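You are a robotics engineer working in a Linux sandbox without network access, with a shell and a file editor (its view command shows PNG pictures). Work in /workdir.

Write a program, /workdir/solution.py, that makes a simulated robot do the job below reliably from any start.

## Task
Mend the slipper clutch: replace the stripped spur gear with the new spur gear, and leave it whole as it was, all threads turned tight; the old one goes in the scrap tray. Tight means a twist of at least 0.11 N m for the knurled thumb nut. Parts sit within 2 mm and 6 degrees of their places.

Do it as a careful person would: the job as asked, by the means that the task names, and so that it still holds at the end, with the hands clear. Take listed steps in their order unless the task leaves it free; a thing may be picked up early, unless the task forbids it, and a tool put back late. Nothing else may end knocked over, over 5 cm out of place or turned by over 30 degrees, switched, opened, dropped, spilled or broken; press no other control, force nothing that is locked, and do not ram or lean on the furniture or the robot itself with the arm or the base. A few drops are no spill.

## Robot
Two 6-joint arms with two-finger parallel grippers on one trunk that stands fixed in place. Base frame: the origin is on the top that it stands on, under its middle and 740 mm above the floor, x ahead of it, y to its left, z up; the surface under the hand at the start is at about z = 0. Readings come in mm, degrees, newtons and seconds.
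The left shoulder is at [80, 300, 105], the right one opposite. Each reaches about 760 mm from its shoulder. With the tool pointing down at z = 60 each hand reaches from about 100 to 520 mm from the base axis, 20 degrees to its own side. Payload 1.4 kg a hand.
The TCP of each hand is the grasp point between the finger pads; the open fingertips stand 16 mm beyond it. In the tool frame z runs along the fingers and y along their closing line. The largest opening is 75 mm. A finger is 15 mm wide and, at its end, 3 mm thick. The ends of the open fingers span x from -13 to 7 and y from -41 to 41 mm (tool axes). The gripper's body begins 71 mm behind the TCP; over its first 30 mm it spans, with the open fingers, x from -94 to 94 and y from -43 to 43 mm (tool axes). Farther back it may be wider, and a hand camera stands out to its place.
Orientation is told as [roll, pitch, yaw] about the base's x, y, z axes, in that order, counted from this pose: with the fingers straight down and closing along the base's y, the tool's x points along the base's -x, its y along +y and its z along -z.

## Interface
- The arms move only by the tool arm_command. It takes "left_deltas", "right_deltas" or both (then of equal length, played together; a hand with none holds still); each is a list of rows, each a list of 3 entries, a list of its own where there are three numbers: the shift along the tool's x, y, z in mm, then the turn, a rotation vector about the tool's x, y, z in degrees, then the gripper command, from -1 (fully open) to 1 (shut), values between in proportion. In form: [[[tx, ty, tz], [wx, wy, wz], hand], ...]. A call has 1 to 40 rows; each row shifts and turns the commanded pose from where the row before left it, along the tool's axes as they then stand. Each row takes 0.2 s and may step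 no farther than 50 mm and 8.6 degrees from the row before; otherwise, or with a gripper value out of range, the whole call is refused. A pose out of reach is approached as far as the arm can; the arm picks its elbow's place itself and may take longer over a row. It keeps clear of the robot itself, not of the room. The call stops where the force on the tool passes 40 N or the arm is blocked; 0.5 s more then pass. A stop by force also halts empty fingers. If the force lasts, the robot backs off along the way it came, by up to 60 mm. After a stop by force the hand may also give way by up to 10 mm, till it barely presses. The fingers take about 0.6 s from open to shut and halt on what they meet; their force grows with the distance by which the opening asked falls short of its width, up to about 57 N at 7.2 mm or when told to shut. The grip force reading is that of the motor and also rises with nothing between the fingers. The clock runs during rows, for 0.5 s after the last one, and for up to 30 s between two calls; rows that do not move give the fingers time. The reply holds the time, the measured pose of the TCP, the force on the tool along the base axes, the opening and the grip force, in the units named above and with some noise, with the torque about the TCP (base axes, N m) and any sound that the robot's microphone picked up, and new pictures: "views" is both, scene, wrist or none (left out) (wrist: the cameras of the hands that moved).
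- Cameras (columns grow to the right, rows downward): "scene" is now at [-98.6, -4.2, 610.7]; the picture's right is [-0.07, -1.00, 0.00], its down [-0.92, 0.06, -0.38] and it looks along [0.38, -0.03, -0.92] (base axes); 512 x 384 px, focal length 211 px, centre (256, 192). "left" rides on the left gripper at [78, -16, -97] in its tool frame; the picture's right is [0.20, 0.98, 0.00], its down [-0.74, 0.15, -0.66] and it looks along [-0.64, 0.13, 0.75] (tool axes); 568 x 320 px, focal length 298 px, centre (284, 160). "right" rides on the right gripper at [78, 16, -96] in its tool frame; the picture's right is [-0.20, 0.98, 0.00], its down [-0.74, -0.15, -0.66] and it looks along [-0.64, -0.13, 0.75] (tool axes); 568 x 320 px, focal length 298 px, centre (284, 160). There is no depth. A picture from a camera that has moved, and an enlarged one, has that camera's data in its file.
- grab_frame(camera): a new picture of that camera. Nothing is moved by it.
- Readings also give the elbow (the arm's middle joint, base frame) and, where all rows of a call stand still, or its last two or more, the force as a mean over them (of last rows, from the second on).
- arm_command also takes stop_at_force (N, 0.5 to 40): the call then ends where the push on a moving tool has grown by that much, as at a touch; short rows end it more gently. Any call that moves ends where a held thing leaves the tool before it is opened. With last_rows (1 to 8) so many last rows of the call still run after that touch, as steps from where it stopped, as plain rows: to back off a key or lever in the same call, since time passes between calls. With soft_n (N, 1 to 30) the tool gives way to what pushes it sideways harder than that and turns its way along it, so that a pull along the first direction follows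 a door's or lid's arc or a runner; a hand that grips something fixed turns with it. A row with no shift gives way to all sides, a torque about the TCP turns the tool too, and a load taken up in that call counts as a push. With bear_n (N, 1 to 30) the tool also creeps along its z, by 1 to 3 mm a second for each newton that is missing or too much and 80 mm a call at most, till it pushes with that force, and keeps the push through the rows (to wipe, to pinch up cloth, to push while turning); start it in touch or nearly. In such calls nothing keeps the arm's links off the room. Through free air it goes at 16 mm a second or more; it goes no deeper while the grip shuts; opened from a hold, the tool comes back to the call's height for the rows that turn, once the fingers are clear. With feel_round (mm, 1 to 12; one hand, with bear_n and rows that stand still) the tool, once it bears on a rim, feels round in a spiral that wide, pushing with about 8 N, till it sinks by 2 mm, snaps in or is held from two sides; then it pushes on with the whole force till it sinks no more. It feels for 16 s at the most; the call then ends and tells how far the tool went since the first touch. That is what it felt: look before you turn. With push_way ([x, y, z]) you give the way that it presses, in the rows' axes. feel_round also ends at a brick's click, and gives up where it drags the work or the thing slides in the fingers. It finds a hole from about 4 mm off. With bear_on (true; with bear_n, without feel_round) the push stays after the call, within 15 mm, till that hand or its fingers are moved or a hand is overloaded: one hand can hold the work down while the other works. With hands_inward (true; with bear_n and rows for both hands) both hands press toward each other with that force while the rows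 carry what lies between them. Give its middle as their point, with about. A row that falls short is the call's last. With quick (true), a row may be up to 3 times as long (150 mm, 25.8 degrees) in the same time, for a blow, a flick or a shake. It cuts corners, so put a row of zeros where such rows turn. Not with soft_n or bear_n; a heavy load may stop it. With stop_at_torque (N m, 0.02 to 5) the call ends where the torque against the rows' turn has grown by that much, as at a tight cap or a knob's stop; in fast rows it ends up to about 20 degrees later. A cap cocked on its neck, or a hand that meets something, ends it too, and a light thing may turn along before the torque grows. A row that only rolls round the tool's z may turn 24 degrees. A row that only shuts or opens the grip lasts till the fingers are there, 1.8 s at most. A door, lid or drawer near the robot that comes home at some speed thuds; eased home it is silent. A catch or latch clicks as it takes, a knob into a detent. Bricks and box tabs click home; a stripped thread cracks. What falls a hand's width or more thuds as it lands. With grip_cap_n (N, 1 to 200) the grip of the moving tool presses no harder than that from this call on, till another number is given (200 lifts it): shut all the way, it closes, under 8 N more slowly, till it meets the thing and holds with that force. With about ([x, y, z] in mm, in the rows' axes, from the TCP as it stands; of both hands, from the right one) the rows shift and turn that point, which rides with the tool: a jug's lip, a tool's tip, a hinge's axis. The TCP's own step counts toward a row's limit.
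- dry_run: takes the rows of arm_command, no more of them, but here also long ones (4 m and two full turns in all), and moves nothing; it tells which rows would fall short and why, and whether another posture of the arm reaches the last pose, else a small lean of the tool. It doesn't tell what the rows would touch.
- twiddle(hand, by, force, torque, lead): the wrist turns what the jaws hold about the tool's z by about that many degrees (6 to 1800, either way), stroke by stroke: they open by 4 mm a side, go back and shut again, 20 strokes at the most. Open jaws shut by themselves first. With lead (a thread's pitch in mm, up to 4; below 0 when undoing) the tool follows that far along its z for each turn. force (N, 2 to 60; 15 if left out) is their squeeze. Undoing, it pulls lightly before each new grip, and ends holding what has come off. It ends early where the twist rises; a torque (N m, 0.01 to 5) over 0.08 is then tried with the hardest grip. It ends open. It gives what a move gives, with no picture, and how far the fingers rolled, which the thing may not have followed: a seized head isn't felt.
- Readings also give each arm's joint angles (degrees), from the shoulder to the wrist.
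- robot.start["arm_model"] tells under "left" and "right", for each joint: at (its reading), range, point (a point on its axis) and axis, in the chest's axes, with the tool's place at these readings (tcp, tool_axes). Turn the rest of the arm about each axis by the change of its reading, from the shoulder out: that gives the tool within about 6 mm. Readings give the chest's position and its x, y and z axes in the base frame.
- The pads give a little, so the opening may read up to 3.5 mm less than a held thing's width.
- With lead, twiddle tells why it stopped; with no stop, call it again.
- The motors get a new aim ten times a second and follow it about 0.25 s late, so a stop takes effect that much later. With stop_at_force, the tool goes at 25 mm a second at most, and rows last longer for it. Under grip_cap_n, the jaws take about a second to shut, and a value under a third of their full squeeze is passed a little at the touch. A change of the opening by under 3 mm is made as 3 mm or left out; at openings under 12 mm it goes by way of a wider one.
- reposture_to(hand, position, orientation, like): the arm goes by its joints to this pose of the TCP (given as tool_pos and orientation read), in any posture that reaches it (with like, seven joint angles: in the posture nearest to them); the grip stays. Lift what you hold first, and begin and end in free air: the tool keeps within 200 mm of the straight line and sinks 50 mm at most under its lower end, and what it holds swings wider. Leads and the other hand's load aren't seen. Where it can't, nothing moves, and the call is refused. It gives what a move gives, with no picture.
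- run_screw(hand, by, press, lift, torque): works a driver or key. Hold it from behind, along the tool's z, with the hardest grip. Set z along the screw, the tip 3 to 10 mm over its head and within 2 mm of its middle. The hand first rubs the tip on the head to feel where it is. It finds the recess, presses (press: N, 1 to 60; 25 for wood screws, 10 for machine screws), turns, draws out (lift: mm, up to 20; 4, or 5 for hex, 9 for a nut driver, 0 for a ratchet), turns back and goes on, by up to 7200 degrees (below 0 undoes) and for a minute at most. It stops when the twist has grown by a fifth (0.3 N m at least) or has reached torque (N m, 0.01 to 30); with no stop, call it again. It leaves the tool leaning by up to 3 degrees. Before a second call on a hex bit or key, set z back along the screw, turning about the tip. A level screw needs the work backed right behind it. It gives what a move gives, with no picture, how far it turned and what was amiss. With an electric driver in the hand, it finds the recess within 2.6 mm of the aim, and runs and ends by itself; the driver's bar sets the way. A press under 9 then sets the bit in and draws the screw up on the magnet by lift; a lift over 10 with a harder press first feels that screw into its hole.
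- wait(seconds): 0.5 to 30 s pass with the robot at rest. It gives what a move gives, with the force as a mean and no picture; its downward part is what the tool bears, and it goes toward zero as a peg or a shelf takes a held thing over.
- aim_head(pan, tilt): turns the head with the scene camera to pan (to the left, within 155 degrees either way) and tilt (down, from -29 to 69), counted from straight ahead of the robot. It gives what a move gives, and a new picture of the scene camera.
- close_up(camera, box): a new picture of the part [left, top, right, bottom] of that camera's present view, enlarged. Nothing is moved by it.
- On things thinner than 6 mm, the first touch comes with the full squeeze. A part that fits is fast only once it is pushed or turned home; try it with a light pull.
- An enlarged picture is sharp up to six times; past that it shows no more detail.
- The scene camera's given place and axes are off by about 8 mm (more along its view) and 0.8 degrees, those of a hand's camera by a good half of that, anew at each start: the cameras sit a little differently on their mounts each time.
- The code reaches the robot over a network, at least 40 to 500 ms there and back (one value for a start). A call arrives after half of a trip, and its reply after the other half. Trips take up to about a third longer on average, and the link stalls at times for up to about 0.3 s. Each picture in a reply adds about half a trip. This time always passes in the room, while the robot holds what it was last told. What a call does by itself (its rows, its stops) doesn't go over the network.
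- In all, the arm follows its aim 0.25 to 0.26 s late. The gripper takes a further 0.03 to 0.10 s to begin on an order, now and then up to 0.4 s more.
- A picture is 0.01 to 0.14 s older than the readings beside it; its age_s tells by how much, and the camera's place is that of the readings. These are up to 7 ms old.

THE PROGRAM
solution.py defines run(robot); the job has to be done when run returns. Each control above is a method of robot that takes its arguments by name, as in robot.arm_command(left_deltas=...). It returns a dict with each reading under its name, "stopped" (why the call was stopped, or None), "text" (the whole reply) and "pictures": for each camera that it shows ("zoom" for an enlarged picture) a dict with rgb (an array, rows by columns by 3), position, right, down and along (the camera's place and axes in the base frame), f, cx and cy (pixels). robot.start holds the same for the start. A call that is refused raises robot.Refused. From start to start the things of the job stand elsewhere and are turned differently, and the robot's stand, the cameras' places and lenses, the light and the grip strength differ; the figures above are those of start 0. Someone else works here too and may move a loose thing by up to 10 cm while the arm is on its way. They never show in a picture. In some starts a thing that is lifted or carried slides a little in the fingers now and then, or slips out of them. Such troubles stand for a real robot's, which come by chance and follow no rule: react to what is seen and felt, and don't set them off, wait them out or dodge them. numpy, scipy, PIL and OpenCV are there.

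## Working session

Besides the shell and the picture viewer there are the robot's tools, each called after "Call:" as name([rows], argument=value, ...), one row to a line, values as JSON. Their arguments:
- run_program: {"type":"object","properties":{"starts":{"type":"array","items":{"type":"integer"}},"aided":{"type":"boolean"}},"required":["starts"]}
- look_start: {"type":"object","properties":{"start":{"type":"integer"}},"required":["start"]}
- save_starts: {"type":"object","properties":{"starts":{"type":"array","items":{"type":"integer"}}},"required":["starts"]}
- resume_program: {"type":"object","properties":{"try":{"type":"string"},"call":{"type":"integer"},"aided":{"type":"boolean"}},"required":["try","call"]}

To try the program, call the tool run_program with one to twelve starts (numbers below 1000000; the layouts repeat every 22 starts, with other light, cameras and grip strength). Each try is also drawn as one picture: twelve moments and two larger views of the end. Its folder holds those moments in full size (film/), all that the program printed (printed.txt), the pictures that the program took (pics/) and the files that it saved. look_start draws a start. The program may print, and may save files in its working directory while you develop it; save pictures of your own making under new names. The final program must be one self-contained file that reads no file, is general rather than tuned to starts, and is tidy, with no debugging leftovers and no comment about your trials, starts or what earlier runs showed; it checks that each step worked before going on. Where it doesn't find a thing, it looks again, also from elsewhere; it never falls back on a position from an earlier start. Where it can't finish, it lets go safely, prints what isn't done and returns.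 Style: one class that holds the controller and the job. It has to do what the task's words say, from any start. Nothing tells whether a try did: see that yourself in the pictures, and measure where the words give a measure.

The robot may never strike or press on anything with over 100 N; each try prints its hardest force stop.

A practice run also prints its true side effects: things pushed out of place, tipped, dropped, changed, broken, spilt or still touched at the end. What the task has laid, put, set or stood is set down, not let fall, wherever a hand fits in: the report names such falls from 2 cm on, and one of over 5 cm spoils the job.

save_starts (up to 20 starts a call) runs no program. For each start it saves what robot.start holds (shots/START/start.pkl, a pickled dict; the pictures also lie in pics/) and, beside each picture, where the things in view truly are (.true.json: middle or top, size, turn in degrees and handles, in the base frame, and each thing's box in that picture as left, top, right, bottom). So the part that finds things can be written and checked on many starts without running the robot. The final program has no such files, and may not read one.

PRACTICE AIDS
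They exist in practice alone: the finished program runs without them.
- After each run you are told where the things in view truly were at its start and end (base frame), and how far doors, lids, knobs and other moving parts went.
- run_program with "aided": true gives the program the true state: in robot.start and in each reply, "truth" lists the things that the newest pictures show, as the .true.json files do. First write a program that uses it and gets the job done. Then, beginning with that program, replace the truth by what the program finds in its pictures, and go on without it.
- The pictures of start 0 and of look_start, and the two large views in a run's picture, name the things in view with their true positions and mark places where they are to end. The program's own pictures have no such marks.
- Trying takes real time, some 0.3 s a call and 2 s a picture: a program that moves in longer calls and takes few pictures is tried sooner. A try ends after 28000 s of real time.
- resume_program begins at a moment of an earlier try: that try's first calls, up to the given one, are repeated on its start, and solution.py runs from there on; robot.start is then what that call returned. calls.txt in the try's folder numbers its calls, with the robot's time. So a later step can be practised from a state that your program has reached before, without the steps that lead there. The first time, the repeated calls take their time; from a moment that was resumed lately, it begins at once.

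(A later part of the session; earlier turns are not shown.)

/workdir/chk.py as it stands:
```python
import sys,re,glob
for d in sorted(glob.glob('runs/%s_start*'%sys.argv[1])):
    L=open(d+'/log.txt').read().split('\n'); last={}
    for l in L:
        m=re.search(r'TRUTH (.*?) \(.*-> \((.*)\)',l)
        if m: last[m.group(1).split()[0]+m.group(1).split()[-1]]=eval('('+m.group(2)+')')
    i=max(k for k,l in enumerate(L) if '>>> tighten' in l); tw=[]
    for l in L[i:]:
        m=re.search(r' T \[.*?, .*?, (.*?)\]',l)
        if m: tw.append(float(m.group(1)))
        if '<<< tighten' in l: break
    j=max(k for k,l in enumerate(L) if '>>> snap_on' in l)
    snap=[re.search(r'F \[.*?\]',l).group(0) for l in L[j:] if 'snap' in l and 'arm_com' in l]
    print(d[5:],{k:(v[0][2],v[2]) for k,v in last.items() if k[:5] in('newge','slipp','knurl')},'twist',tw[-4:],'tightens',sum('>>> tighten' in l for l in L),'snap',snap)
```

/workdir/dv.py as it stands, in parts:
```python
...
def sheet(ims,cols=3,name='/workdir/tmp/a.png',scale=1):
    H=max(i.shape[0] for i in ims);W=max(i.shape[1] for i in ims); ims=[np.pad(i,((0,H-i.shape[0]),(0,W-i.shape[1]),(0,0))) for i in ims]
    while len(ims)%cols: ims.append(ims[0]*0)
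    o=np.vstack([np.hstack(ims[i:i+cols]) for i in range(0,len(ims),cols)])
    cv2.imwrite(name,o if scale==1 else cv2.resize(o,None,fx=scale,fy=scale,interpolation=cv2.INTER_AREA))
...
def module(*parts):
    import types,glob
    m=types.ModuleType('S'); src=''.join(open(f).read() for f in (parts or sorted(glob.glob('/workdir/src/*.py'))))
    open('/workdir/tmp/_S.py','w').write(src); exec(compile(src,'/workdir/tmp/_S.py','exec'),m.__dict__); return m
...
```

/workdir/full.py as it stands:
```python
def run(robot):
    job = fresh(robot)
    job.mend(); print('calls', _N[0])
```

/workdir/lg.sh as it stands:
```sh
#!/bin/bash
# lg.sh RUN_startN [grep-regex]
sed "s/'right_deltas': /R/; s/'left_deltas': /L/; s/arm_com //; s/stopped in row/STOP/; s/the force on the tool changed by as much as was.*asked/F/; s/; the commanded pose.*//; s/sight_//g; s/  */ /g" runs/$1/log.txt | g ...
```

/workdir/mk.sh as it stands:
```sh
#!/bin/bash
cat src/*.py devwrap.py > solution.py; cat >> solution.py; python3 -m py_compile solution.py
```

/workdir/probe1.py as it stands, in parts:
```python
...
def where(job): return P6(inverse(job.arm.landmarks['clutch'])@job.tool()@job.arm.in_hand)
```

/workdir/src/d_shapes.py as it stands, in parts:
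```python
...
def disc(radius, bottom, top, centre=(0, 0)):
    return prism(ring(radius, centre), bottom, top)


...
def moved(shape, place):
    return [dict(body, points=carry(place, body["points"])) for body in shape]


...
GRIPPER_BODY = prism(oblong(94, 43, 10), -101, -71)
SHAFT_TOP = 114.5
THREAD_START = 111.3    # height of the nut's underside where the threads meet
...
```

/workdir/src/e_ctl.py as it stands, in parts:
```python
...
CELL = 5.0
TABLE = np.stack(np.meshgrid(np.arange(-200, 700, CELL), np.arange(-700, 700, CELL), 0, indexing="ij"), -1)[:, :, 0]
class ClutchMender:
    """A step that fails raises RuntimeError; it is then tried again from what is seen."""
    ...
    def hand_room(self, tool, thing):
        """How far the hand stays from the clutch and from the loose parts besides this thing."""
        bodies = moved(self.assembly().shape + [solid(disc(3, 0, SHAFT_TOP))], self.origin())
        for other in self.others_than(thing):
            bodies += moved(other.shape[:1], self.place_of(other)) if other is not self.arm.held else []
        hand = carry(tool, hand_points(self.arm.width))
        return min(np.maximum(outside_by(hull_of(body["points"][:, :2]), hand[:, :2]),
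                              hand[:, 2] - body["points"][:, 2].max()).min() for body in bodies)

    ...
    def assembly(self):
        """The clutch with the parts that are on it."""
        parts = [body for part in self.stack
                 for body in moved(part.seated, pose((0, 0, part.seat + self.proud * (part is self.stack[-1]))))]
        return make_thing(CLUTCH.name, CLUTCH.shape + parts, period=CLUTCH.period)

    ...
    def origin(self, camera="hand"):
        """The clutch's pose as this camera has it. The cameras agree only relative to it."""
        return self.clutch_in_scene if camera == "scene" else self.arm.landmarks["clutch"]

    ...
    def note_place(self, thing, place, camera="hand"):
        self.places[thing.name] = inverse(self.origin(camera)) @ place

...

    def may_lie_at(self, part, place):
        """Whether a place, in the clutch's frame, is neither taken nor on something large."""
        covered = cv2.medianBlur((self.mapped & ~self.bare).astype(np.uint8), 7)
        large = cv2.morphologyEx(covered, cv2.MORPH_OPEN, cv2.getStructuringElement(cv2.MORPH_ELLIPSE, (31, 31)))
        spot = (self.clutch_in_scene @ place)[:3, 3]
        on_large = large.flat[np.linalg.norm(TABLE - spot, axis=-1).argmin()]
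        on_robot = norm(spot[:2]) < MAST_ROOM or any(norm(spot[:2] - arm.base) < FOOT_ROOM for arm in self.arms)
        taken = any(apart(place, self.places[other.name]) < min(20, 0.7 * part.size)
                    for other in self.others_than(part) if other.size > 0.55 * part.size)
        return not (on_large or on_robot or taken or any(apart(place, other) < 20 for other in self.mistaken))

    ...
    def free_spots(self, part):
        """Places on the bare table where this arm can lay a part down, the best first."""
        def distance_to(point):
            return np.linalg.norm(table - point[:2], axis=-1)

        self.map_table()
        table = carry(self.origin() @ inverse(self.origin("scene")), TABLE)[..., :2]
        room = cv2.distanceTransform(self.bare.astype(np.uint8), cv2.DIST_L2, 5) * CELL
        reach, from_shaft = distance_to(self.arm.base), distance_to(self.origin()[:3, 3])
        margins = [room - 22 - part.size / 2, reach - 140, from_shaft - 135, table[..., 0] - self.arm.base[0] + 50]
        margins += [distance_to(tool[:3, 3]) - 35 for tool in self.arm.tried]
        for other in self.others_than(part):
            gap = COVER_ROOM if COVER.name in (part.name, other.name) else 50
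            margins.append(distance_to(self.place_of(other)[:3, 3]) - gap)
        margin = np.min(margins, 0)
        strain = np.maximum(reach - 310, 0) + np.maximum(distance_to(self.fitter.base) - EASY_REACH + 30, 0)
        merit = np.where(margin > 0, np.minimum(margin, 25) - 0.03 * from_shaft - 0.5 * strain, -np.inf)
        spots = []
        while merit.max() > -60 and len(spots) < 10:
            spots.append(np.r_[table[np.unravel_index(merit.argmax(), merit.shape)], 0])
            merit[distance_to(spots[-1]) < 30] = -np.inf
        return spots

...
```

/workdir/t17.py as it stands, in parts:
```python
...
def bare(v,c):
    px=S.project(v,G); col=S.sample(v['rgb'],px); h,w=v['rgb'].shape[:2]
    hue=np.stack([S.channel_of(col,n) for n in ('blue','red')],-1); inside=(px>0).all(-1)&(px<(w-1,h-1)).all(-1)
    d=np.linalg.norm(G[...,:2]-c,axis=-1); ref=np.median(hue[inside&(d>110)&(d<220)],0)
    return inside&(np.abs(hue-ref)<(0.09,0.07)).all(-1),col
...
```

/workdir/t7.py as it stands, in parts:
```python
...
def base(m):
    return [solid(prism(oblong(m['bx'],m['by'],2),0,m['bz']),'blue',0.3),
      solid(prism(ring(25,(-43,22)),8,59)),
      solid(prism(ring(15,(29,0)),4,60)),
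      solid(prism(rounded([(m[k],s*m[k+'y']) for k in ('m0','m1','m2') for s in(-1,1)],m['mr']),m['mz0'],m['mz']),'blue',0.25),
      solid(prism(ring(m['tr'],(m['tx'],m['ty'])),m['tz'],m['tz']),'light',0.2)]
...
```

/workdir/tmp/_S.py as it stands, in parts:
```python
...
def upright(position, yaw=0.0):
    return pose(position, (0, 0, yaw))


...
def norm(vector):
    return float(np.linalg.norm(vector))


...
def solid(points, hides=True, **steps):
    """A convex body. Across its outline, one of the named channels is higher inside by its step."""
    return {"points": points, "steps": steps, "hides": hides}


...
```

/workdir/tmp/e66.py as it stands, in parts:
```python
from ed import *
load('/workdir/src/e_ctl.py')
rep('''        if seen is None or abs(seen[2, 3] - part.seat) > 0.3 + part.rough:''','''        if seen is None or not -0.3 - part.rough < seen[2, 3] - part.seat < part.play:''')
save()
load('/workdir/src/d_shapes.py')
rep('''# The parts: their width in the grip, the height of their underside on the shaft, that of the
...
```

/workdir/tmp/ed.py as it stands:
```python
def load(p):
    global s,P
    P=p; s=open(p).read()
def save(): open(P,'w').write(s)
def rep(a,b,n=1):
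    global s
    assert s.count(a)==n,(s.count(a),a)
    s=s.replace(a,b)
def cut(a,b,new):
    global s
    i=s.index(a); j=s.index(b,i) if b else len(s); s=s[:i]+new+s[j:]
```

View /workdir/tmp/a.png

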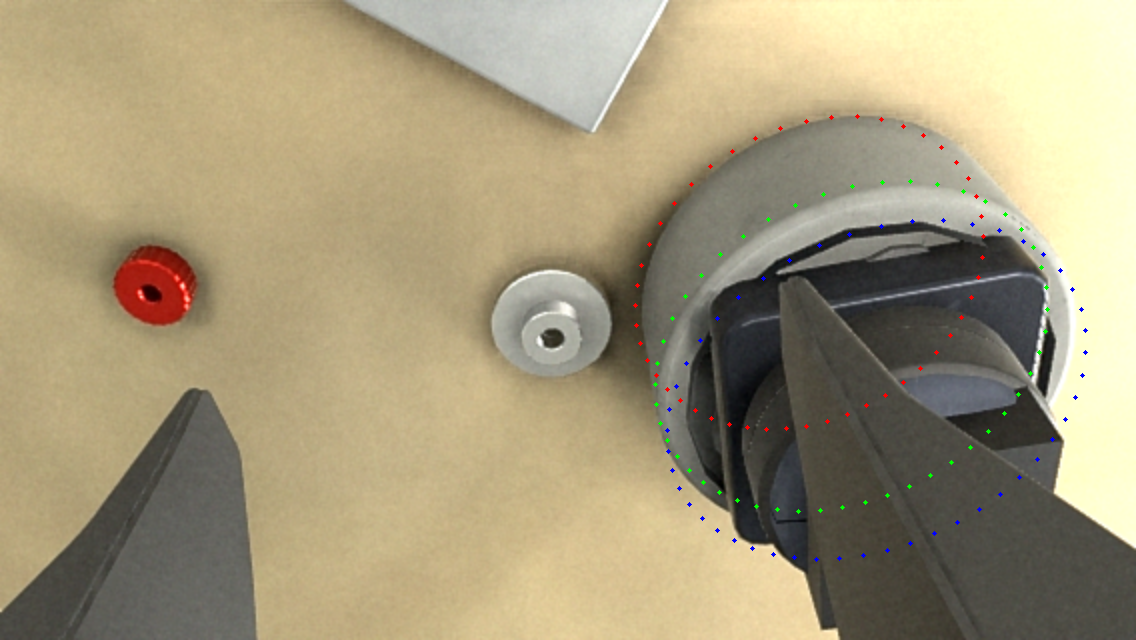

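```bash
cd /workdir/tmp && cat > e67.py <<'E'
from ed import *
load('/workdir/src/e_ctl.py')
rep('''        """How far the hand stays from the clutch and from the loose parts besides this thing."""
        bodies = moved(self.assembly().shape + [solid(disc(3, 0, SHAFT_TOP))], self.origin())
''','''        """How far the hand stays from the clutch, the mast's foot and the loose parts besides this thing."""
        bodies = moved(self.assembly().shape + [solid(disc(3, 0, SHAFT_TOP))], self.origin()) + [solid(MAST_FOOT)]
''')
rep('''        merit = np.where(margin > 0, np.minimum(margin, 25) - 0.03 * from_shaft - 0.5 * strain, -np.inf)
''','''        strain += 0.6 * np.maximum(200 - distance_to(np.zeros(2)), 0)
        merit = np.where(margin > 0, np.minimum(margin, 25) - 0.03 * from_shaft - 0.5 * strain, -np.inf)
''')
rep('''        """Places on the bare table where this arm can lay a part down, the best first."""''','''        """Places on the bare table where this arm can lay a part down, the best first.

        The best have room round them, are in easy reach and are well away from the head's mast.
        """''')
save()
load('/workdir/src/d_shapes.py')
rep('''SHAFT_TOP = 114.5''','''MAST_FOOT = disc(50, 0, 70)
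SHAFT_TOP = 114.5''')
save()
E
python3 e67.py; cd ..; cat > tmp/t68.py <<'E'
# replay the choice of spots on saved maps
import sys; sys.path.insert(0,'/workdir')
import dv, cv2, numpy as np, glob, pickle
S=dv.module()
class Up(pickle.Unpickler):
    def persistent_load(s,i): return getattr(S,i)
seen=set()
for d in sorted(glob.glob('runs/05[289]_*')):
    n=int(d.split('start')[1])%22
    if n in seen: continue
    f=sorted(glob.glob(d+'/ck_*_nut.pkl'),key=lambda f:int(f.split('ck_')[1].split('_')[0]))
    if not f: continue
    seen.add(n)
    st,_,_=Up(open(f[0],'rb')).load(); j=S.ClutchMender.__new__(S.ClutchMender); j.__dict__.update(st); j.map_table=lambda *a:None
    for a in j.arms: a.tried=[]
    # the cover is on the saved map only as a noted place
    j.places.pop('gear cover',None); out=[]
    for p in (S.COVER,S.NUT,S.SPRING,S.PLATE):
        sp=j.free_spots(p); q=sp[0]; j.note_place(p,S.upright(q)); out.append('%s(%d,%d|m%d b%d n%d)'%(p.name.split()[-1][:3],q[0],q[1],np.hypot(*q[:2]),np.hypot(*(q[:2]-j.arm.base)),len(sp)))
    print(n,*out)
E
python3 tmp/t68.py | sort -n
```

```text
0 cov(197,182|m269 b181 n10) nut(284,250|m378 b230 n10) spr(335,304|m453 b275 n10) pla(97,144|m174 b159 n10)
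1 cov(232,-281|m365 b174 n10) nut(195,-25|m197 b305 n10) spr(332,-332|m470 b274 n10) pla(286,-391|m485 b244 n10)
2 cov(285,-378|m474 b238 n10) nut(162,-177|m240 b159 n10) spr(329,-479|m581 b323 n10) pla(97,-137|m168 b167 n10)
3 cov(246,-295|m384 b186 n10) nut(187,-134|m230 b208 n10) spr(350,-331|m482 b292 n10) pla(191,-204|m280 b162 n10)
4 cov(255,-262|m365 b198 n10) nut(136,-150|m203 b168 n10) spr(338,-333|m475 b280 n10) pla(317,-408|m517 b279 n10)
5 cov(312,122|m335 b308 n10) nut(267,227|m351 b219 n10) spr(347,227|m415 b296 n10) pla(342,302|m457 b283 n10)
6 cov(259,-333|m422 b202 n10) nut(345,-407|m533 b305 n10) spr(117,-145|m186 b165 n10) pla(141,-74|m159 b239 n10)
7 cov(255,-301|m394 b195 n10) nut(186,-170|m252 b180 n10) spr(364,-332|m493 b306 n10) pla(349,-407|m536 b308 n10)
8 cov(254,-298|m392 b195 n10) nut(203,-98|m225 b246 n10) spr(365,-327|m490 b306 n10) pla(202,-23|m203 b310 n10)
9 cov(274,-302|m408 b214 n10) nut(229,-72|m240 b283 n10) spr(359,-372|m517 b307 n10) pla(369,-312|m483 b309 n10)
10 cov(303,-327|m446 b244 n10) nut(227,-56|m234 b295 n10) spr(161,-90|m185 b233 n10) pla(167,-10|m168 b309 n10)
11 cov(300,104|m318 b309 n10) nut(275,304|m410 b215 n10) spr(110,144|m181 b163 n10) pla(390,224|m450 b338 n10)
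12 cov(211,-83|m227 b263 n10) nut(301,-365|m473 b250 n10) spr(227,-334|m404 b170 n10) pla(340,-431|m549 b309 n10)
13 cov(291,-377|m477 b243 n10) nut(159,-148|m218 b181 n10) spr(210,-323|m386 b152 n10) pla(84,-134|m158 b167 n10)
14 cov(277,-310|m416 b217 n10) nut(194,-203|m281 b165 n10) spr(196,-123|m232 b223 n10) pla(355,-391|m529 b309 n10)
16 cov(193,177|m262 b181 n10) nut(297,136|m327 b289 n10) spr(299,210|m366 b255 n10) pla(364,249|m442 b309 n10)
18 cov(132,150|m200 b166 n10) nut(307,118|m329 b307 n10) spr(353,172|m392 b319 n10) pla(252,128|m283 b257 n10)
19 cov(279,-342|m442 b223 n10) nut(139,-152|m206 b167 n10) spr(184,-62|m194 b267 n10) pla(330,-442|m551 b305 n10)
20 cov(273,-321|m422 b214 n10) nut(198,-84|m216 b256 n10) spr(351,-403|m535 b309 n10) pla(200,-9|m200 b322 n10)
21 cov(307,127|m333 b301 n10) nut(241,216|m324 b199 n10) spr(316,237|m395 b263 n10) pla(330,307|m451 b270 n10)
```

```bash
cd /workdir && cp -r src old/src_061 && ./mk.sh < full.py
```

```text
(no output)
```

Call:
run_program(starts=[3304,3301,2444,2445,2446,2448,2452,2455,2468,2461], aided=true)

```text
start 3304: the program ran to its end; ended at 967 s after 542 calls; force stops 0; side effects: none; picture: runs/061_start3304/film.png
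truly, at the start (base frame, mm): new spur gear middle [143.0, 166.0, 24.0], turned -83.0 degrees; gear cover middle [284.0, -101.0, 92.0], turned -45.0 degrees; scrap tray top [431.0, -276.0, 4.0], turned -45.0 degrees; scrap tray middle [431.0, -276.0, 13.0], turned -45.0 degrees; leaflet middle [551.0, -6.0, 133.0], turned -38.0 degrees; peg block middle [150.0, 114.0, 13.0], turned -83.0 degrees
truly, at the end (base frame, mm): gear cover middle [285.0, -101.0, 92.0], turned -45.0 degrees; stripped spur gear middle [423.0, -277.0, 8.0], turned -26.0 degrees; scrap tray top [431.0, -276.0, 4.0], turned -45.0 degrees; peg block middle [150.0, 114.0, 13.0], turned -83.0 degrees; scrap tray middle [431.0, -276.0, 13.0], turned -45.0 degrees
The clutch is mended.
calls 542

start 3301: the program ran to its end; ended at 830 s after 423 calls; force stops 0; side effects: none; picture: runs/061_start3301/film.png
truly, at the start (base frame, mm): new spur gear middle [60.0, -106.0, 24.0], turned -39.0 degrees; gear cover middle [320.0, -136.0, 92.0], turned -45.0 degrees; scrap tray top [467.0, -311.0, 4.0], turned -45.0 degrees; scrap tray middle [467.0, -311.0, 13.0], turned -45.0 degrees; leaflet middle [509.0, 35.0, 133.0], turned -48.0 degrees; peg block middle [101.0, -139.0, 13.0], turned -39.0 degrees
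truly, at the end (base frame, mm): gear cover middle [320.0, -136.0, 92.0], turned -44.0 degrees; stripped spur gear middle [460.0, -309.0, 8.0], turned -30.0 degrees; scrap tray top [467.0, -311.0, 4.0], turned -45.0 degrees; peg block middle [101.0, -139.0, 13.0], turned -39.0 degrees; scrap tray middle [467.0, -311.0, 13.0], turned -45.0 degrees; leaflet middle [509.0, 35.0, 133.0], turned -48.0 degrees
The clutch is mended.
calls 423

start 2444: the program ran to its end; ended at 859 s after 494 calls; force stops 0; side effects: none; picture: runs/061_start2444/film.png
truly, at the start (base frame, mm): new spur gear middle [182.0, 7.0, 24.0], turned -82.0 degrees; gear cover middle [320.0, -207.0, 92.0], turned -45.0 degrees; scrap tray top [467.0, -382.0, 4.0], turned -45.0 degrees; scrap tray middle [467.0, -382.0, 13.0], turned -45.0 degrees; leaflet middle [534.0, -76.0, 133.0], turned -37.0 degrees; peg block middle [189.0, -45.0, 13.0], turned -82.0 degrees
truly, at the end (base frame, mm): gear cover middle [320.0, -207.0, 92.0], turned -44.0 degrees; stripped spur gear middle [462.0, -377.0, 8.0], turned -66.0 degrees; scrap tray top [467.0, -382.0, 4.0], turned -45.0 degrees; peg block middle [189.0, -45.0, 13.0], turned -82.0 degrees; leaflet middle [536.0, -73.0, 133.0], turned -38.0 degrees; scrap tray middle [467.0, -382.0, 13.0], turned -45.0 degrees
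The clutch is mended.
calls 494

start 2445: the program ran to its end; ended at 954 s after 485 calls; force stops 0; side effects: none; picture: runs/061_start2445/film.png
truly, at the start (base frame, mm): new spur gear middle [107.0, 29.0, 24.0], turned -35.0 degrees; gear cover middle [355.0, -171.0, 92.0], turned -45.0 degrees; scrap tray top [502.0, -346.0, 4.0], turned -45.0 degrees; scrap tray middle [502.0, -346.0, 13.0], turned -45.0 degrees; leaflet middle [505.0, -9.0, 133.0], turned -54.0 degrees; peg block middle [149.0, -1.0, 13.0], turned -35.0 degrees
truly, at the end (base frame, mm): gear cover middle [355.0, -171.0, 92.0], turned -44.0 degrees; stripped spur gear middle [500.0, -340.0, 8.0], turned -111.0 degrees; scrap tray top [502.0, -346.0, 4.0], turned -45.0 degrees; scrap tray middle [502.0, -346.0, 13.0], turned -45.0 degrees; peg block middle [149.0, -1.0, 13.0], turned -35.0 degrees; leaflet middle [505.0, -9.0, 133.0], turned -54.0 degrees; notebook middle [14.0, 615.0, 7.0], turned -53.0 degrees
The clutch is mended.
calls 485

start 2446: the program ran to its end; ended at 1146 s after 542 calls; force stops 0; side effects: none; picture: runs/061_start2446/film.png
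truly, at the start (base frame, mm): new spur gear middle [143.0, 166.0, 24.0], turned -83.0 degrees; gear cover middle [284.0, -101.0, 92.0], turned -45.0 degrees; scrap tray top [431.0, -276.0, 4.0], turned -45.0 degrees; scrap tray middle [431.0, -276.0, 13.0], turned -45.0 degrees; leaflet middle [551.0, -6.0, 133.0], turned -38.0 degrees; peg block middle [150.0, 114.0, 13.0], turned -83.0 degrees
truly, at the end (base frame, mm): gear cover middle [285.0, -101.0, 92.0], turned -44.0 degrees; stripped spur gear middle [424.0, -276.0, 8.0], turned -25.0 degrees; scrap tray top [431.0, -276.0, 4.0], turned -45.0 degrees; peg block middle [150.0, 114.0, 13.0], turned -83.0 degrees; scrap tray middle [431.0, -276.0, 13.0], turned -45.0 degrees
The clutch is mended.
calls 542

start 2448: the program ran to its end; ended at 827 s after 460 calls; force stops 0; side effects: none; picture: runs/061_start2448/film.png
truly, at the start (base frame, mm): new spur gear middle [123.0, 60.0, 24.0], turned -38.0 degrees; gear cover middle [284.0, -171.0, 92.0], turned -45.0 degrees; scrap tray top [431.0, -346.0, 4.0], turned -45.0 degrees; scrap tray middle [431.0, -346.0, 13.0], turned -45.0 degrees; leaflet middle [472.0, 39.0, 133.0], turned -29.0 degrees; peg block middle [164.0, 28.0, 13.0], turned -38.0 degrees
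truly, at the end (base frame, mm): gear cover middle [285.0, -171.0, 92.0], turned -45.0 degrees; stripped spur gear middle [425.0, -348.0, 8.0], turned -37.0 degrees; scrap tray top [431.0, -346.0, 4.0], turned -45.0 degrees; leaflet middle [472.0, 39.0, 133.0], turned -29.0 degrees; scrap tray middle [431.0, -346.0, 13.0], turned -45.0 degrees; peg block middle [164.0, 28.0, 13.0], turned -38.0 degrees
The clutch is mended.
calls 460

start 2452: the program ran to its end; ended at 912 s after 504 calls; force stops 0; side effects: none; picture: runs/061_start2452/film.png
truly, at the start (base frame, mm): new spur gear middle [145.0, -181.0, 24.0], turned -63.0 degrees; gear cover middle [355.0, -171.0, 92.0], turned -45.0 degrees; scrap tray top [502.0, -346.0, 4.0], turned -45.0 degrees; scrap tray middle [502.0, -346.0, 13.0], turned -45.0 degrees; peg block middle [168.0, -227.0, 13.0], turned -63.0 degrees; leaflet middle [497.0, -14.0, 133.0], turned -63.0 degrees
truly, at the end (base frame, mm): gear cover middle [355.0, -171.0, 92.0], turned -44.0 degrees; stripped spur gear middle [500.0, -341.0, 8.0], turned -110.0 degrees; scrap tray top [502.0, -346.0, 4.0], turned -45.0 degrees; peg block middle [169.0, -228.0, 13.0], turned -63.0 degrees; scrap tray middle [502.0, -346.0, 13.0], turned -45.0 degrees; leaflet middle [497.0, -14.0, 133.0], turned -63.0 degrees; notebook middle [14.0, 615.0, 7.0], turned -53.0 degrees
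Trying again: the slipper plate is not between the fingers
The clutch is mended.
calls 504

start 2455: the program ran to its end; ended at 899 s after 451 calls; force stops 0; side effects: none; picture: runs/061_start2455/film.png
truly, at the start (base frame, mm): new spur gear middle [186.0, 41.0, 24.0], turned -76.0 degrees; gear cover middle [320.0, -207.0, 92.0], turned -45.0 degrees; scrap tray top [467.0, -382.0, 4.0], turned -45.0 degrees; scrap tray middle [467.0, -382.0, 13.0], turned -45.0 degrees; leaflet middle [564.0, -51.0, 133.0], turned -39.0 degrees; peg block middle [198.0, -10.0, 13.0], turned -76.0 degrees
truly, at the end (base frame, mm): gear cover middle [320.0, -207.0, 92.0], turned -43.0 degrees; stripped spur gear middle [462.0, -378.0, 8.0], turned -66.0 degrees; scrap tray top [467.0, -382.0, 4.0], turned -45.0 degrees; peg block middle [198.0, -10.0, 13.0], turned -76.0 degrees; leaflet middle [564.0, -51.0, 133.0], turned -39.0 degrees; scrap tray middle [467.0, -382.0, 13.0], turned -45.0 degrees
The clutch is mended.
calls 451

start 2468: the program ran to its end; ended at 1070 s after 519 calls; force stops 0; side effects: none; picture: runs/061_start2468/film.png
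truly, at the start (base frame, mm): new spur gear middle [143.0, 166.0, 24.0], turned -83.0 degrees; gear cover middle [284.0, -101.0, 92.0], turned -45.0 degrees; scrap tray top [431.0, -276.0, 4.0], turned -45.0 degrees; scrap tray middle [431.0, -276.0, 13.0], turned -45.0 degrees; leaflet middle [551.0, -6.0, 133.0], turned -38.0 degrees; peg block middle [150.0, 114.0, 13.0], turned -83.0 degrees
truly, at the end (base frame, mm): gear cover middle [285.0, -101.0, 92.0], turned -44.0 degrees; stripped spur gear middle [423.0, -276.0, 8.0], turned -26.0 degrees; scrap tray top [431.0, -276.0, 4.0], turned -45.0 degrees; peg block middle [150.0, 114.0, 13.0], turned -83.0 degrees; scrap tray middle [431.0, -276.0, 13.0], turned -45.0 degrees
The clutch is mended.
calls 519

start 2461: the program ran to its end; ended at 890 s after 474 calls; force stops 0; side effects: none; picture: runs/061_start2461/film.png
truly, at the start (base frame, mm): new spur gear middle [136.0, 75.0, 24.0], turned -42.0 degrees; gear cover middle [284.0, -171.0, 92.0], turned -45.0 degrees; scrap tray top [431.0, -346.0, 4.0], turned -45.0 degrees; scrap tray middle [431.0, -346.0, 13.0], turned -45.0 degrees; peg block middle [175.0, 40.0, 13.0], turned -42.0 degrees; leaflet middle [517.0, -6.0, 133.0], turned -54.0 degrees
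truly, at the end (base frame, mm): gear cover middle [285.0, -171.0, 92.0], turned -44.0 degrees; stripped spur gear middle [428.0, -347.0, 8.0], turned -11.0 degrees; scrap tray top [431.0, -346.0, 4.0], turned -45.0 degrees; peg block middle [175.0, 40.0, 13.0], turned -42.0 degrees; scrap tray middle [431.0, -346.0, 13.0], turned -45.0 degrees; leaflet middle [517.0, -6.0, 133.0], turned -54.0 degrees
The clutch is mended.
calls 474
```

```bash
cd /workdir; python3 chk.py 061 | cut -c1-200; for d in runs/05[29]_* runs/061_*; do grep -H "TRUTH leaflet" $d/log.txt | cut -c1-150; done; W=170 ./lg.sh 061_start2444 . | grep -B14 -A2 "TRUTH leaflet" | grep -v "dry_run"; echo;  W=170 ./lg.sh 061_start2452 . | grep -B14 -A1 "!!! pick" | grep -v dry_run
```

```text
061_start2444 {'knurlednut': (111.0, 0), 'slipperspring': (99.0, 0), 'slipperplate': (86.0, 0), 'newgear': (76.0, 0)} twist [0.19, 0.23, 0.25, 0.27] tightens 1 snap ['F [2.1, 1.2, 17.6]']
061_start2445 {'knurlednut': (111.0, 0), 'slipperspring': (99.0, 0), 'slipperplate': (86.0, 0), 'newgear': (76.0, 0)} twist [0.21, 0.2, 0.27, 0.28] tightens 1 snap ['F [5.6, 1.9, 19.5]']
061_start2446 {'newgear': (76.0, 0), 'knurlednut': (111.0, 0), 'slipperspring': (99.0, 0), 'slipperplate': (86.0, 0)} twist [0.2, 0.21, 0.26, 0.36] tightens 1 snap ['F [5.0, 0.8, 19.0]']
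061_start2448 {'knurlednut': (111.0, 0), 'slipperspring': (99.0, 0), 'slipperplate': (86.0, 0), 'newgear': (76.0, 0)} twist [0.24, 0.23, 0.33, 0.39] tightens 1 snap ['F [4.4, -2.1, 21.6]']
061_start2452 {'knurlednut': (111.0, 0), 'slipperspring': (99.0, 0), 'slipperplate': (86.0, 0), 'newgear': (76.0, 0)} twist [0.18, 0.21, 0.24, 0.31] tightens 1 snap ['F [3.8, -0.6, 18.4]']
061_start2455 {'knurlednut': (111.0, 0), 'slipperspring': (99.0, 0), 'slipperplate': (86.0, 0), 'newgear': (76.0, 0)} twist [0.22, 0.21, 0.28, 0.3] tightens 1 snap ['F [0.9, 1.6, -0.9]']
061_start2461 {'knurlednut': (111.0, 0), 'slipperspring': (99.0, 0), 'slipperplate': (86.0, 0), 'newgear': (76.0, 0)} twist [0.22, 0.22, 0.27, 0.25] tightens 1 snap ['F [3.6, 1.3, 14.1]']
061_start2468 {'newgear': (76.0, 0), 'knurlednut': (111.0, 0), 'slipperspring': (99.0, 0), 'slipperplate': (86.0, 0)} twist [0.15, 0.21, 0.26, 0.26] tightens 1 snap ['F [3.2, 1.7, 17.0]']
061_start3301 {'knurlednut': (111.0, 0), 'slipperspring': (99.0, 0), 'slipperplate': (86.0, 0), 'newgear': (76.0, 0)} twist [0.19, 0.23, 0.31, 0.32] tightens 1 snap ['F [2.5, 0.9, 16.1]']
061_start3304 {'newgear': (76.0, 0), 'knurlednut': (111.0, 0), 'slipperspring': (99.0, 0), 'slipperplate': (86.0, 0)} twist [0.22, 0.23, 0.28, 0.35] tightens 1 snap ['F [4.0, 2.0, 17.0]']
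runs/061_start2444/log.txt:[233 396s] TRUTH leaflet ([534.0, -76.0, 133.0], -37.0, 0) -> ([536.0, -73.0, 133.0], -38.0, 0)
[233 396s] TRUTH leaflet ([534.0, -76.0, 133.0], -37.0, 0) -> ([536.0, -73.0, 133.0], -38.0, 0)
[233 396s] {R17} [283.0, -58.7, 49.5] [0.2, 5.0, 47.0] F [-0.4, -0.4, 1.4] T [0.0, 0.01, -0.09] w 15.7 34.2 
[234 396s] f043 held<lay_aside share 0.98 moved [ 0.86 1.2 0.36 -3.97 2.12 0. ] at [ 0.1 -0.4 22. 67.1]

[275 486s] >>> pick_up slipper plate
[276 489s] {R4} [346.8, -159.5, 147.9] [2.2, -3.3, -11.0] F [0.5, 0.1, -0.1] T [-0.01, -0.01, 0.02] w 34.0 0.0 
[278 493s] {R15} [304.2, -391.6, 70.5] [-1.5, -2.7, -14.1] F [-0.5, -0.1, 0.8] T [0.0, 0.04, 0.01] w 34.0 0.1 
[279 493s] TRUTH slipper plate ([315.0, -388.0, 6.0], -91.0, 0) -> ([310.0, -382.0, 6.0], -91.0, 0)
[279 493s] f058 home_in share 1.00 moved [-4.48 -0.92 0.29 -0.02 0. 0.07] at [ 298.9 -383.9 0.6 -92.1]
[280 495s] TRUTH slipper plate ([310.0, -382.0, 6.0], -91.0, 0) -> ([280.0, -352.0, 6.0], -96.0, 0)
[280 495s] {R6, 'stop_at_force': 5} [305.4, -386.8, 39.9] [-1.5, -2.6, -13.2] F [1.2, 0.0, 0.7] T [0.0, 0.04, 0.02] w 34.0 0.1 
[281 497s] {R3, 'stop_at_force': 5} [305.9, -387.1, 27.6] [-1.5, -2.6, -13.2] F [0.3, -0.8, 0.2] T [-0.01, 0.02, 0.0] w 34.0 0.1 
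[282 497s] {R1} [308.1, -388.1, 27.5] [-1.5, -2.7, -13.2] F [-1.9, 0.2, 0.3] T [0.01, 0.0, 0.0] w 34.0 0.0 
[283 498s] {R1} [308.9, -388.1, 26.6] [-1.5, -2.6, -13.2] F [-1.4, 1.1, 0.0] T [-0.01, 0.01, 0.01] w 34.0 0.0 
[284 499s] {R1} [310.2, -389.0, 27.9] [-1.5, -2.7, -13.3] F [-1.3, 0.3, -0.2] T [0.02, -0.04, -0.02] w 34.0 0.0 
[285 499s] f059 grasp share 0.00 moved [0. 0. 0. 0. 0. 0.] at [ 298.9 -384.2 0.6 -92.2]
[285 499s] f060 grasp share 0.00 moved [0. 0. 0. 0. 0. 0.] at [ 298.9 -384.2 0.6 -92.2]
[285 499s] !!! pick_up the slipper plate is not between the fingers
[285 499s] CHECKPOINT recover
```

```bash
cd /workdir && W=170 ./lg.sh 061_start2444 . | awk '{split($1,a,"["); if (a[2]+0>=226 && a[2]+0<=240) print}' | grep -v dry_run; ls runs/061_start2444/map*; cat > tmp/t69.py <<'E'
import sys; sys.path.insert(0,'/workdir')
import dv, cv2, numpy as np, glob, pickle
S=dv.module()
class Up(pickle.Unpickler):
    def persistent_load(s,i): return getattr(S,i)
ims=[]
for d in ('runs/061_start2444','runs/061_start2448','runs/059_start2436','runs/061_start2446'):
    f=sorted(glob.glob(d+'/ck_*_gear.pkl'),key=lambda f:int(f.split('ck_')[1].split('_')[0]))[-1]
    st,_,_=Up(open(f,'rb')).load(); j=S.ClutchMender.__new__(S.ClutchMender); j.__dict__.update(st)
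    covered = cv2.medianBlur((j.mapped & ~j.bare).astype(np.uint8), 7)
    large = cv2.morphologyEx(covered, cv2.MORPH_OPEN, cv2.getStructuringElement(cv2.MORPH_ELLIPSE, (31, 31)))
    im=np.dstack([covered*255,large*255,(j.bare*255).astype(np.uint8)])
    for k,v in j.places.items():
        p=(j.clutch_in_scene@v)[:3,3]; cv2.circle(im,(int((p[1]+700)/5),int((p[0]+200)/5)),3,(255,255,255),-1)
    ims.append(cv2.resize(im[::-1,::-1],None,fx=2,fy=2,interpolation=0))
dv.sheet(ims,2)
E
python3 tmp/t69.py
```

```text
[233 396s] TRUTH leaflet ([534.0, -76.0, 133.0], -37.0, 0) -> ([536.0, -73.0, 133.0], -38.0, 0)
[233 396s] {R17} [283.0, -58.7, 49.5] [0.2, 5.0, 47.0] F [-0.4, -0.4, 1.4] T [0.0, 0.01, -0.09] w 15.7 34.2 
[234 396s] f043 held<lay_aside share 0.98 moved [ 0.86 1.2 0.36 -3.97 2.12 0. ] at [ 0.1 -0.4 22. 67.1]
[234 396s] f044 held<lay_aside share 0.92 moved [ 0.73 1.12 0.75 -4.44 2.54 -0.01] at [ 0.3 -0.3 21.6 67.1]
[235 397s] {R1} [278.5, -61.1, 37.2] [0.1, 1.2, 47.1] F [2.2, 1.7, 0.8] T [0.0, -0.01, 0.02] w 15.7 34.0 
[236 399s] {R7, 'stop_at_force': 5} [278.1, -61.2, 24.8] [0.1, 1.2, 47.1] F [-0.4, 0.0, 0.3] T [0.02, 0.0, 0.0] w 15.7 35.0 STOP 6 (right hand): F
[237 400s] {R3, 'stop_at_force': 9} [277.8, -61.6, 24.5] [0.1, 1.4, 47.1] F [-2.0, -2.2, -1.1] T [0.0, 0.03, -0.02] w 15.7 34.5 STOP 3 (right hand): F
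[238 401s] {R1} [277.5, -61.4, 25.2] [0.1, 1.4, 47.1] F [1.3, 1.5, -0.2] T [0.01, 0.03, -0.02] w 15.7 34.2 
[239 402s] TRUTH slipper plate ([315.0, -202.0, 86.0], -45.0, 0) -> ([277.0, -64.0, 6.0], -19.0, 0)
[239 402s] {R4} [278.1, -60.8, 25.8] [0.1, 1.3, 47.2] F [-0.6, -0.9, -0.4] T [0.01, -0.01, 0.02] w 30.7 0.0 
[240 404s] {R3} [277.4, -60.7, 51.3] [0.1, 1.4, 47.2] F [0.1, -0.9, -1.3] T [-0.01, 0.02, 0.02] w 30.7 0.1 
[240 404s] CHECKPOINT gear
[240 404s] >>> handle right stripped gear
[240 404s] >>> take_off stripped gear
runs/061_start2444/map1.png
runs/061_start2444/map149.png
runs/061_start2444/map177.png
runs/061_start2444/map213.png
runs/061_start2444/map4.png
runs/061_start2444/map48.png
runs/061_start2444/map7.png
```

View /workdir/tmp/a.png

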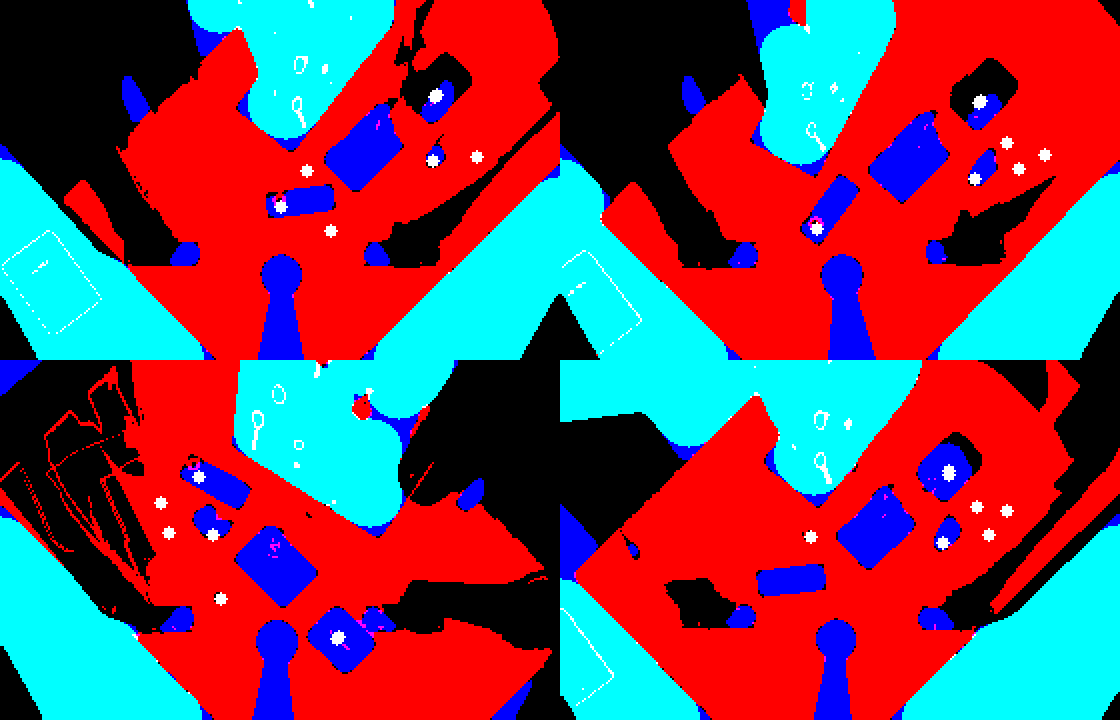

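View /workdir/runs/061_start2444/film.png

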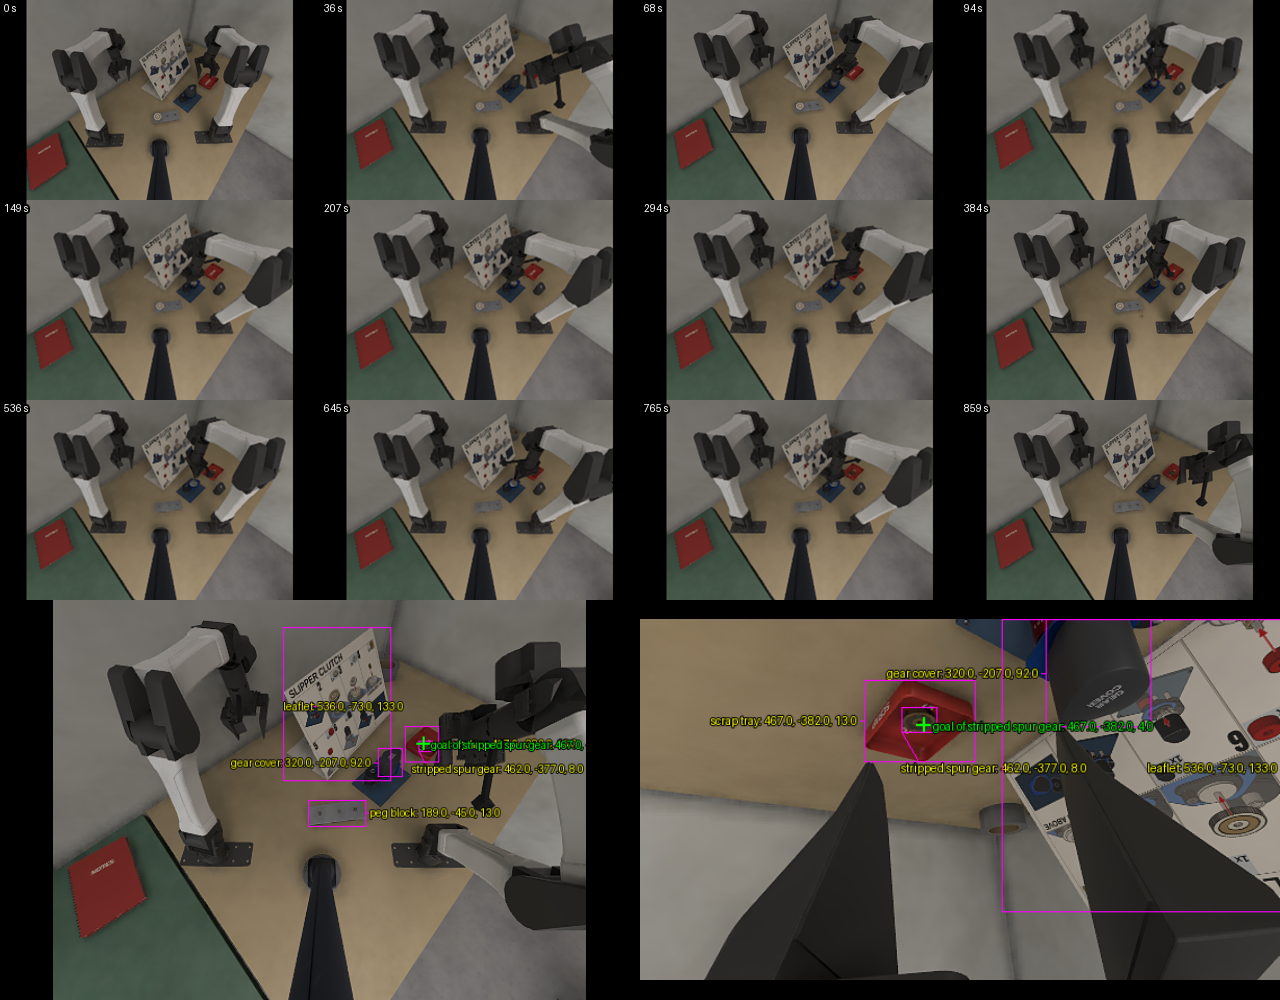

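```bash
cd /workdir/tmp && cat > e68.py <<'E'
from ed import *
load('/workdir/src/e_ctl.py')
rep('''    def may_lie_at(self, part, place):
        """Whether a place, in the clutch's frame, is neither taken nor on something large."""
        covered = cv2.medianBlur((self.mapped & ~self.bare).astype(np.uint8), 7)
        large = cv2.morphologyEx(covered, cv2.MORPH_OPEN, cv2.getStructuringElement(cv2.MORPH_ELLIPSE, (31, 31)))
        spot = (self.clutch_in_scene @ place)[:3, 3]
        on_large = large.flat[np.linalg.norm(TABLE - spot, axis=-1).argmin()]
''','''    def large_things(self):
        """Where the table is covered by something larger than the things of the job."""
        covered = cv2.medianBlur((self.mapped & ~self.bare).astype(np.uint8), 7)
        return cv2.morphologyEx(covered, cv2.MORPH_OPEN, cv2.getStructuringElement(cv2.MORPH_ELLIPSE, (31, 31))) > 0

    def may_lie_at(self, part, place):
        """Whether a place, in the clutch's frame, is neither taken nor on something large."""
        spot = (self.clutch_in_scene @ place)[:3, 3]
        on_large = self.large_things().flat[np.linalg.norm(TABLE - spot, axis=-1).argmin()]
''')
rep('''        room = cv2.distanceTransform(self.bare.astype(np.uint8), cv2.DIST_L2, 5) * CELL
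''','''        room, from_large = (cv2.distanceTransform(free.astype(np.uint8), cv2.DIST_L2, 5) * CELL
                            for free in (self.bare, ~self.large_things()))
''')
rep('''        margins = [room - 22 - part.size / 2, reach - 140, from_shaft - 135, table[..., 0] - self.arm.base[0] + 50]
''','''        margins = [room - 22 - part.size / 2, from_large - 105, from_shaft - 135, reach - 140,
                   table[..., 0] - self.arm.base[0] + 50]
''')
save()
E
python3 e68.py; cd ..; awk 'length>120' src/*.py; sed -i "s/runs\/05\[289\]_\*/runs\/061_*')+glob.glob('runs\/05[289]_*/; s/for d in sorted(\(.*\)):/for d in \1:/" tmp/t68.py; python3 tmp/t68.py | sort -n
```

```text
0 cov(184,187|m262 b168 n10) nut(284,242|m373 b231 n10) spr(323,308|m447 b264 n10) pla(85,136|m160 b165 n10)
1 cov(234,-281|m366 b175 n10) nut(328,-343|m475 b271 n10) spr(198,-21|m199 b311 n10) pla(337,-418|m537 b301 n10)
2 cov(296,-377|m480 b249 n10) nut(122,-147|m191 b164 n10) spr(216,-317|m384 b157 n10) pla(167,-192|m255 b151 n10)
3 cov(242,-296|m382 b182 n10) nut(362,-331|m491 b304 n10) spr(187,-136|m231 b207 n10) pla(347,-406|m534 b306 n10)
4 cov(252,-262|m364 b196 n10) nut(134,-150|m201 b167 n10) spr(336,-333|m474 b278 n10) pla(325,-408|m522 b287 n10)
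5 cov(300,143|m332 b286 n10) nut(272,252|m371 b217 n10) spr(347,244|m425 b292 n10) pla(204,155|m257 b204 n10)
6 cov(241,-333|m411 b184 n10) nut(324,-405|m519 b285 n10) spr(119,-145|m188 b165 n10) pla(313,-479|m573 b310 n10)
7 cov(260,-300|m397 b200 n10) nut(184,-186|m262 b168 n10) spr(365,-335|m496 b307 n10) pla(124,-141|m188 b171 n10)
8 cov(269,-302|m405 b210 n10) nut(220,-62|m229 b286 n10) spr(190,-132|m232 b212 n10) pla(359,-368|m514 b307 n10)
9 cov(274,-302|m408 b214 n10) nut(229,-72|m240 b283 n10) spr(359,-372|m517 b307 n10) pla(369,-312|m483 b309 n10)
10 cov(225,-42|m229 b306 n10) nut(342,-323|m471 b283 n10) spr(267,-317|m415 b208 n10) pla(341,-398|m525 b298 n10)
11 cov(292,110|m312 b299 n10) nut(102,142|m175 b163 n10) spr(304,300|m427 b244 n10) pla(388,209|m440 b340 n10)
12 cov(211,-83|m227 b263 n10) nut(301,-365|m473 b250 n10) spr(227,-334|m404 b170 n10) pla(340,-431|m549 b309 n10)
13 cov(290,-374|m473 b242 n10) nut(156,-151|m218 b177 n10) spr(214,-310|m377 b154 n10) pla(81,-132|m155 b168 n10)
14 cov(277,-310|m416 b217 n10) nut(194,-203|m281 b165 n10) spr(196,-123|m232 b223 n10) pla(355,-391|m529 b309 n10)
16 cov(193,177|m262 b181 n10) nut(297,136|m327 b289 n10) spr(299,210|m366 b255 n10) pla(364,249|m442 b309 n10)
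18 cov(132,150|m200 b166 n10) nut(307,118|m329 b307 n10) spr(353,172|m392 b319 n10) pla(252,128|m283 b257 n10)
19 cov(265,-337|m429 b208 n10) nut(140,-142|m199 b177 n10) spr(350,-407|m537 b309 n10) pla(170,-72|m185 b253 n10)
20 cov(273,-321|m422 b214 n10) nut(198,-84|m216 b256 n10) spr(351,-403|m535 b309 n10) pla(200,-9|m200 b322 n10)
21 cov(307,127|m333 b301 n10) nut(241,216|m324 b199 n10) spr(316,237|m395 b263 n10) pla(330,307|m451 b270 n10)
```

```bash
cd /workdir && cat src/*.py > solution.py && python3 -m py_compile solution.py && cp solution.py old/final_062.py && cp -r src old/src_062 && md5sum solution.py
```

```text
0b7feaa071de90a028dee8c7fbeee36c  solution.py
```

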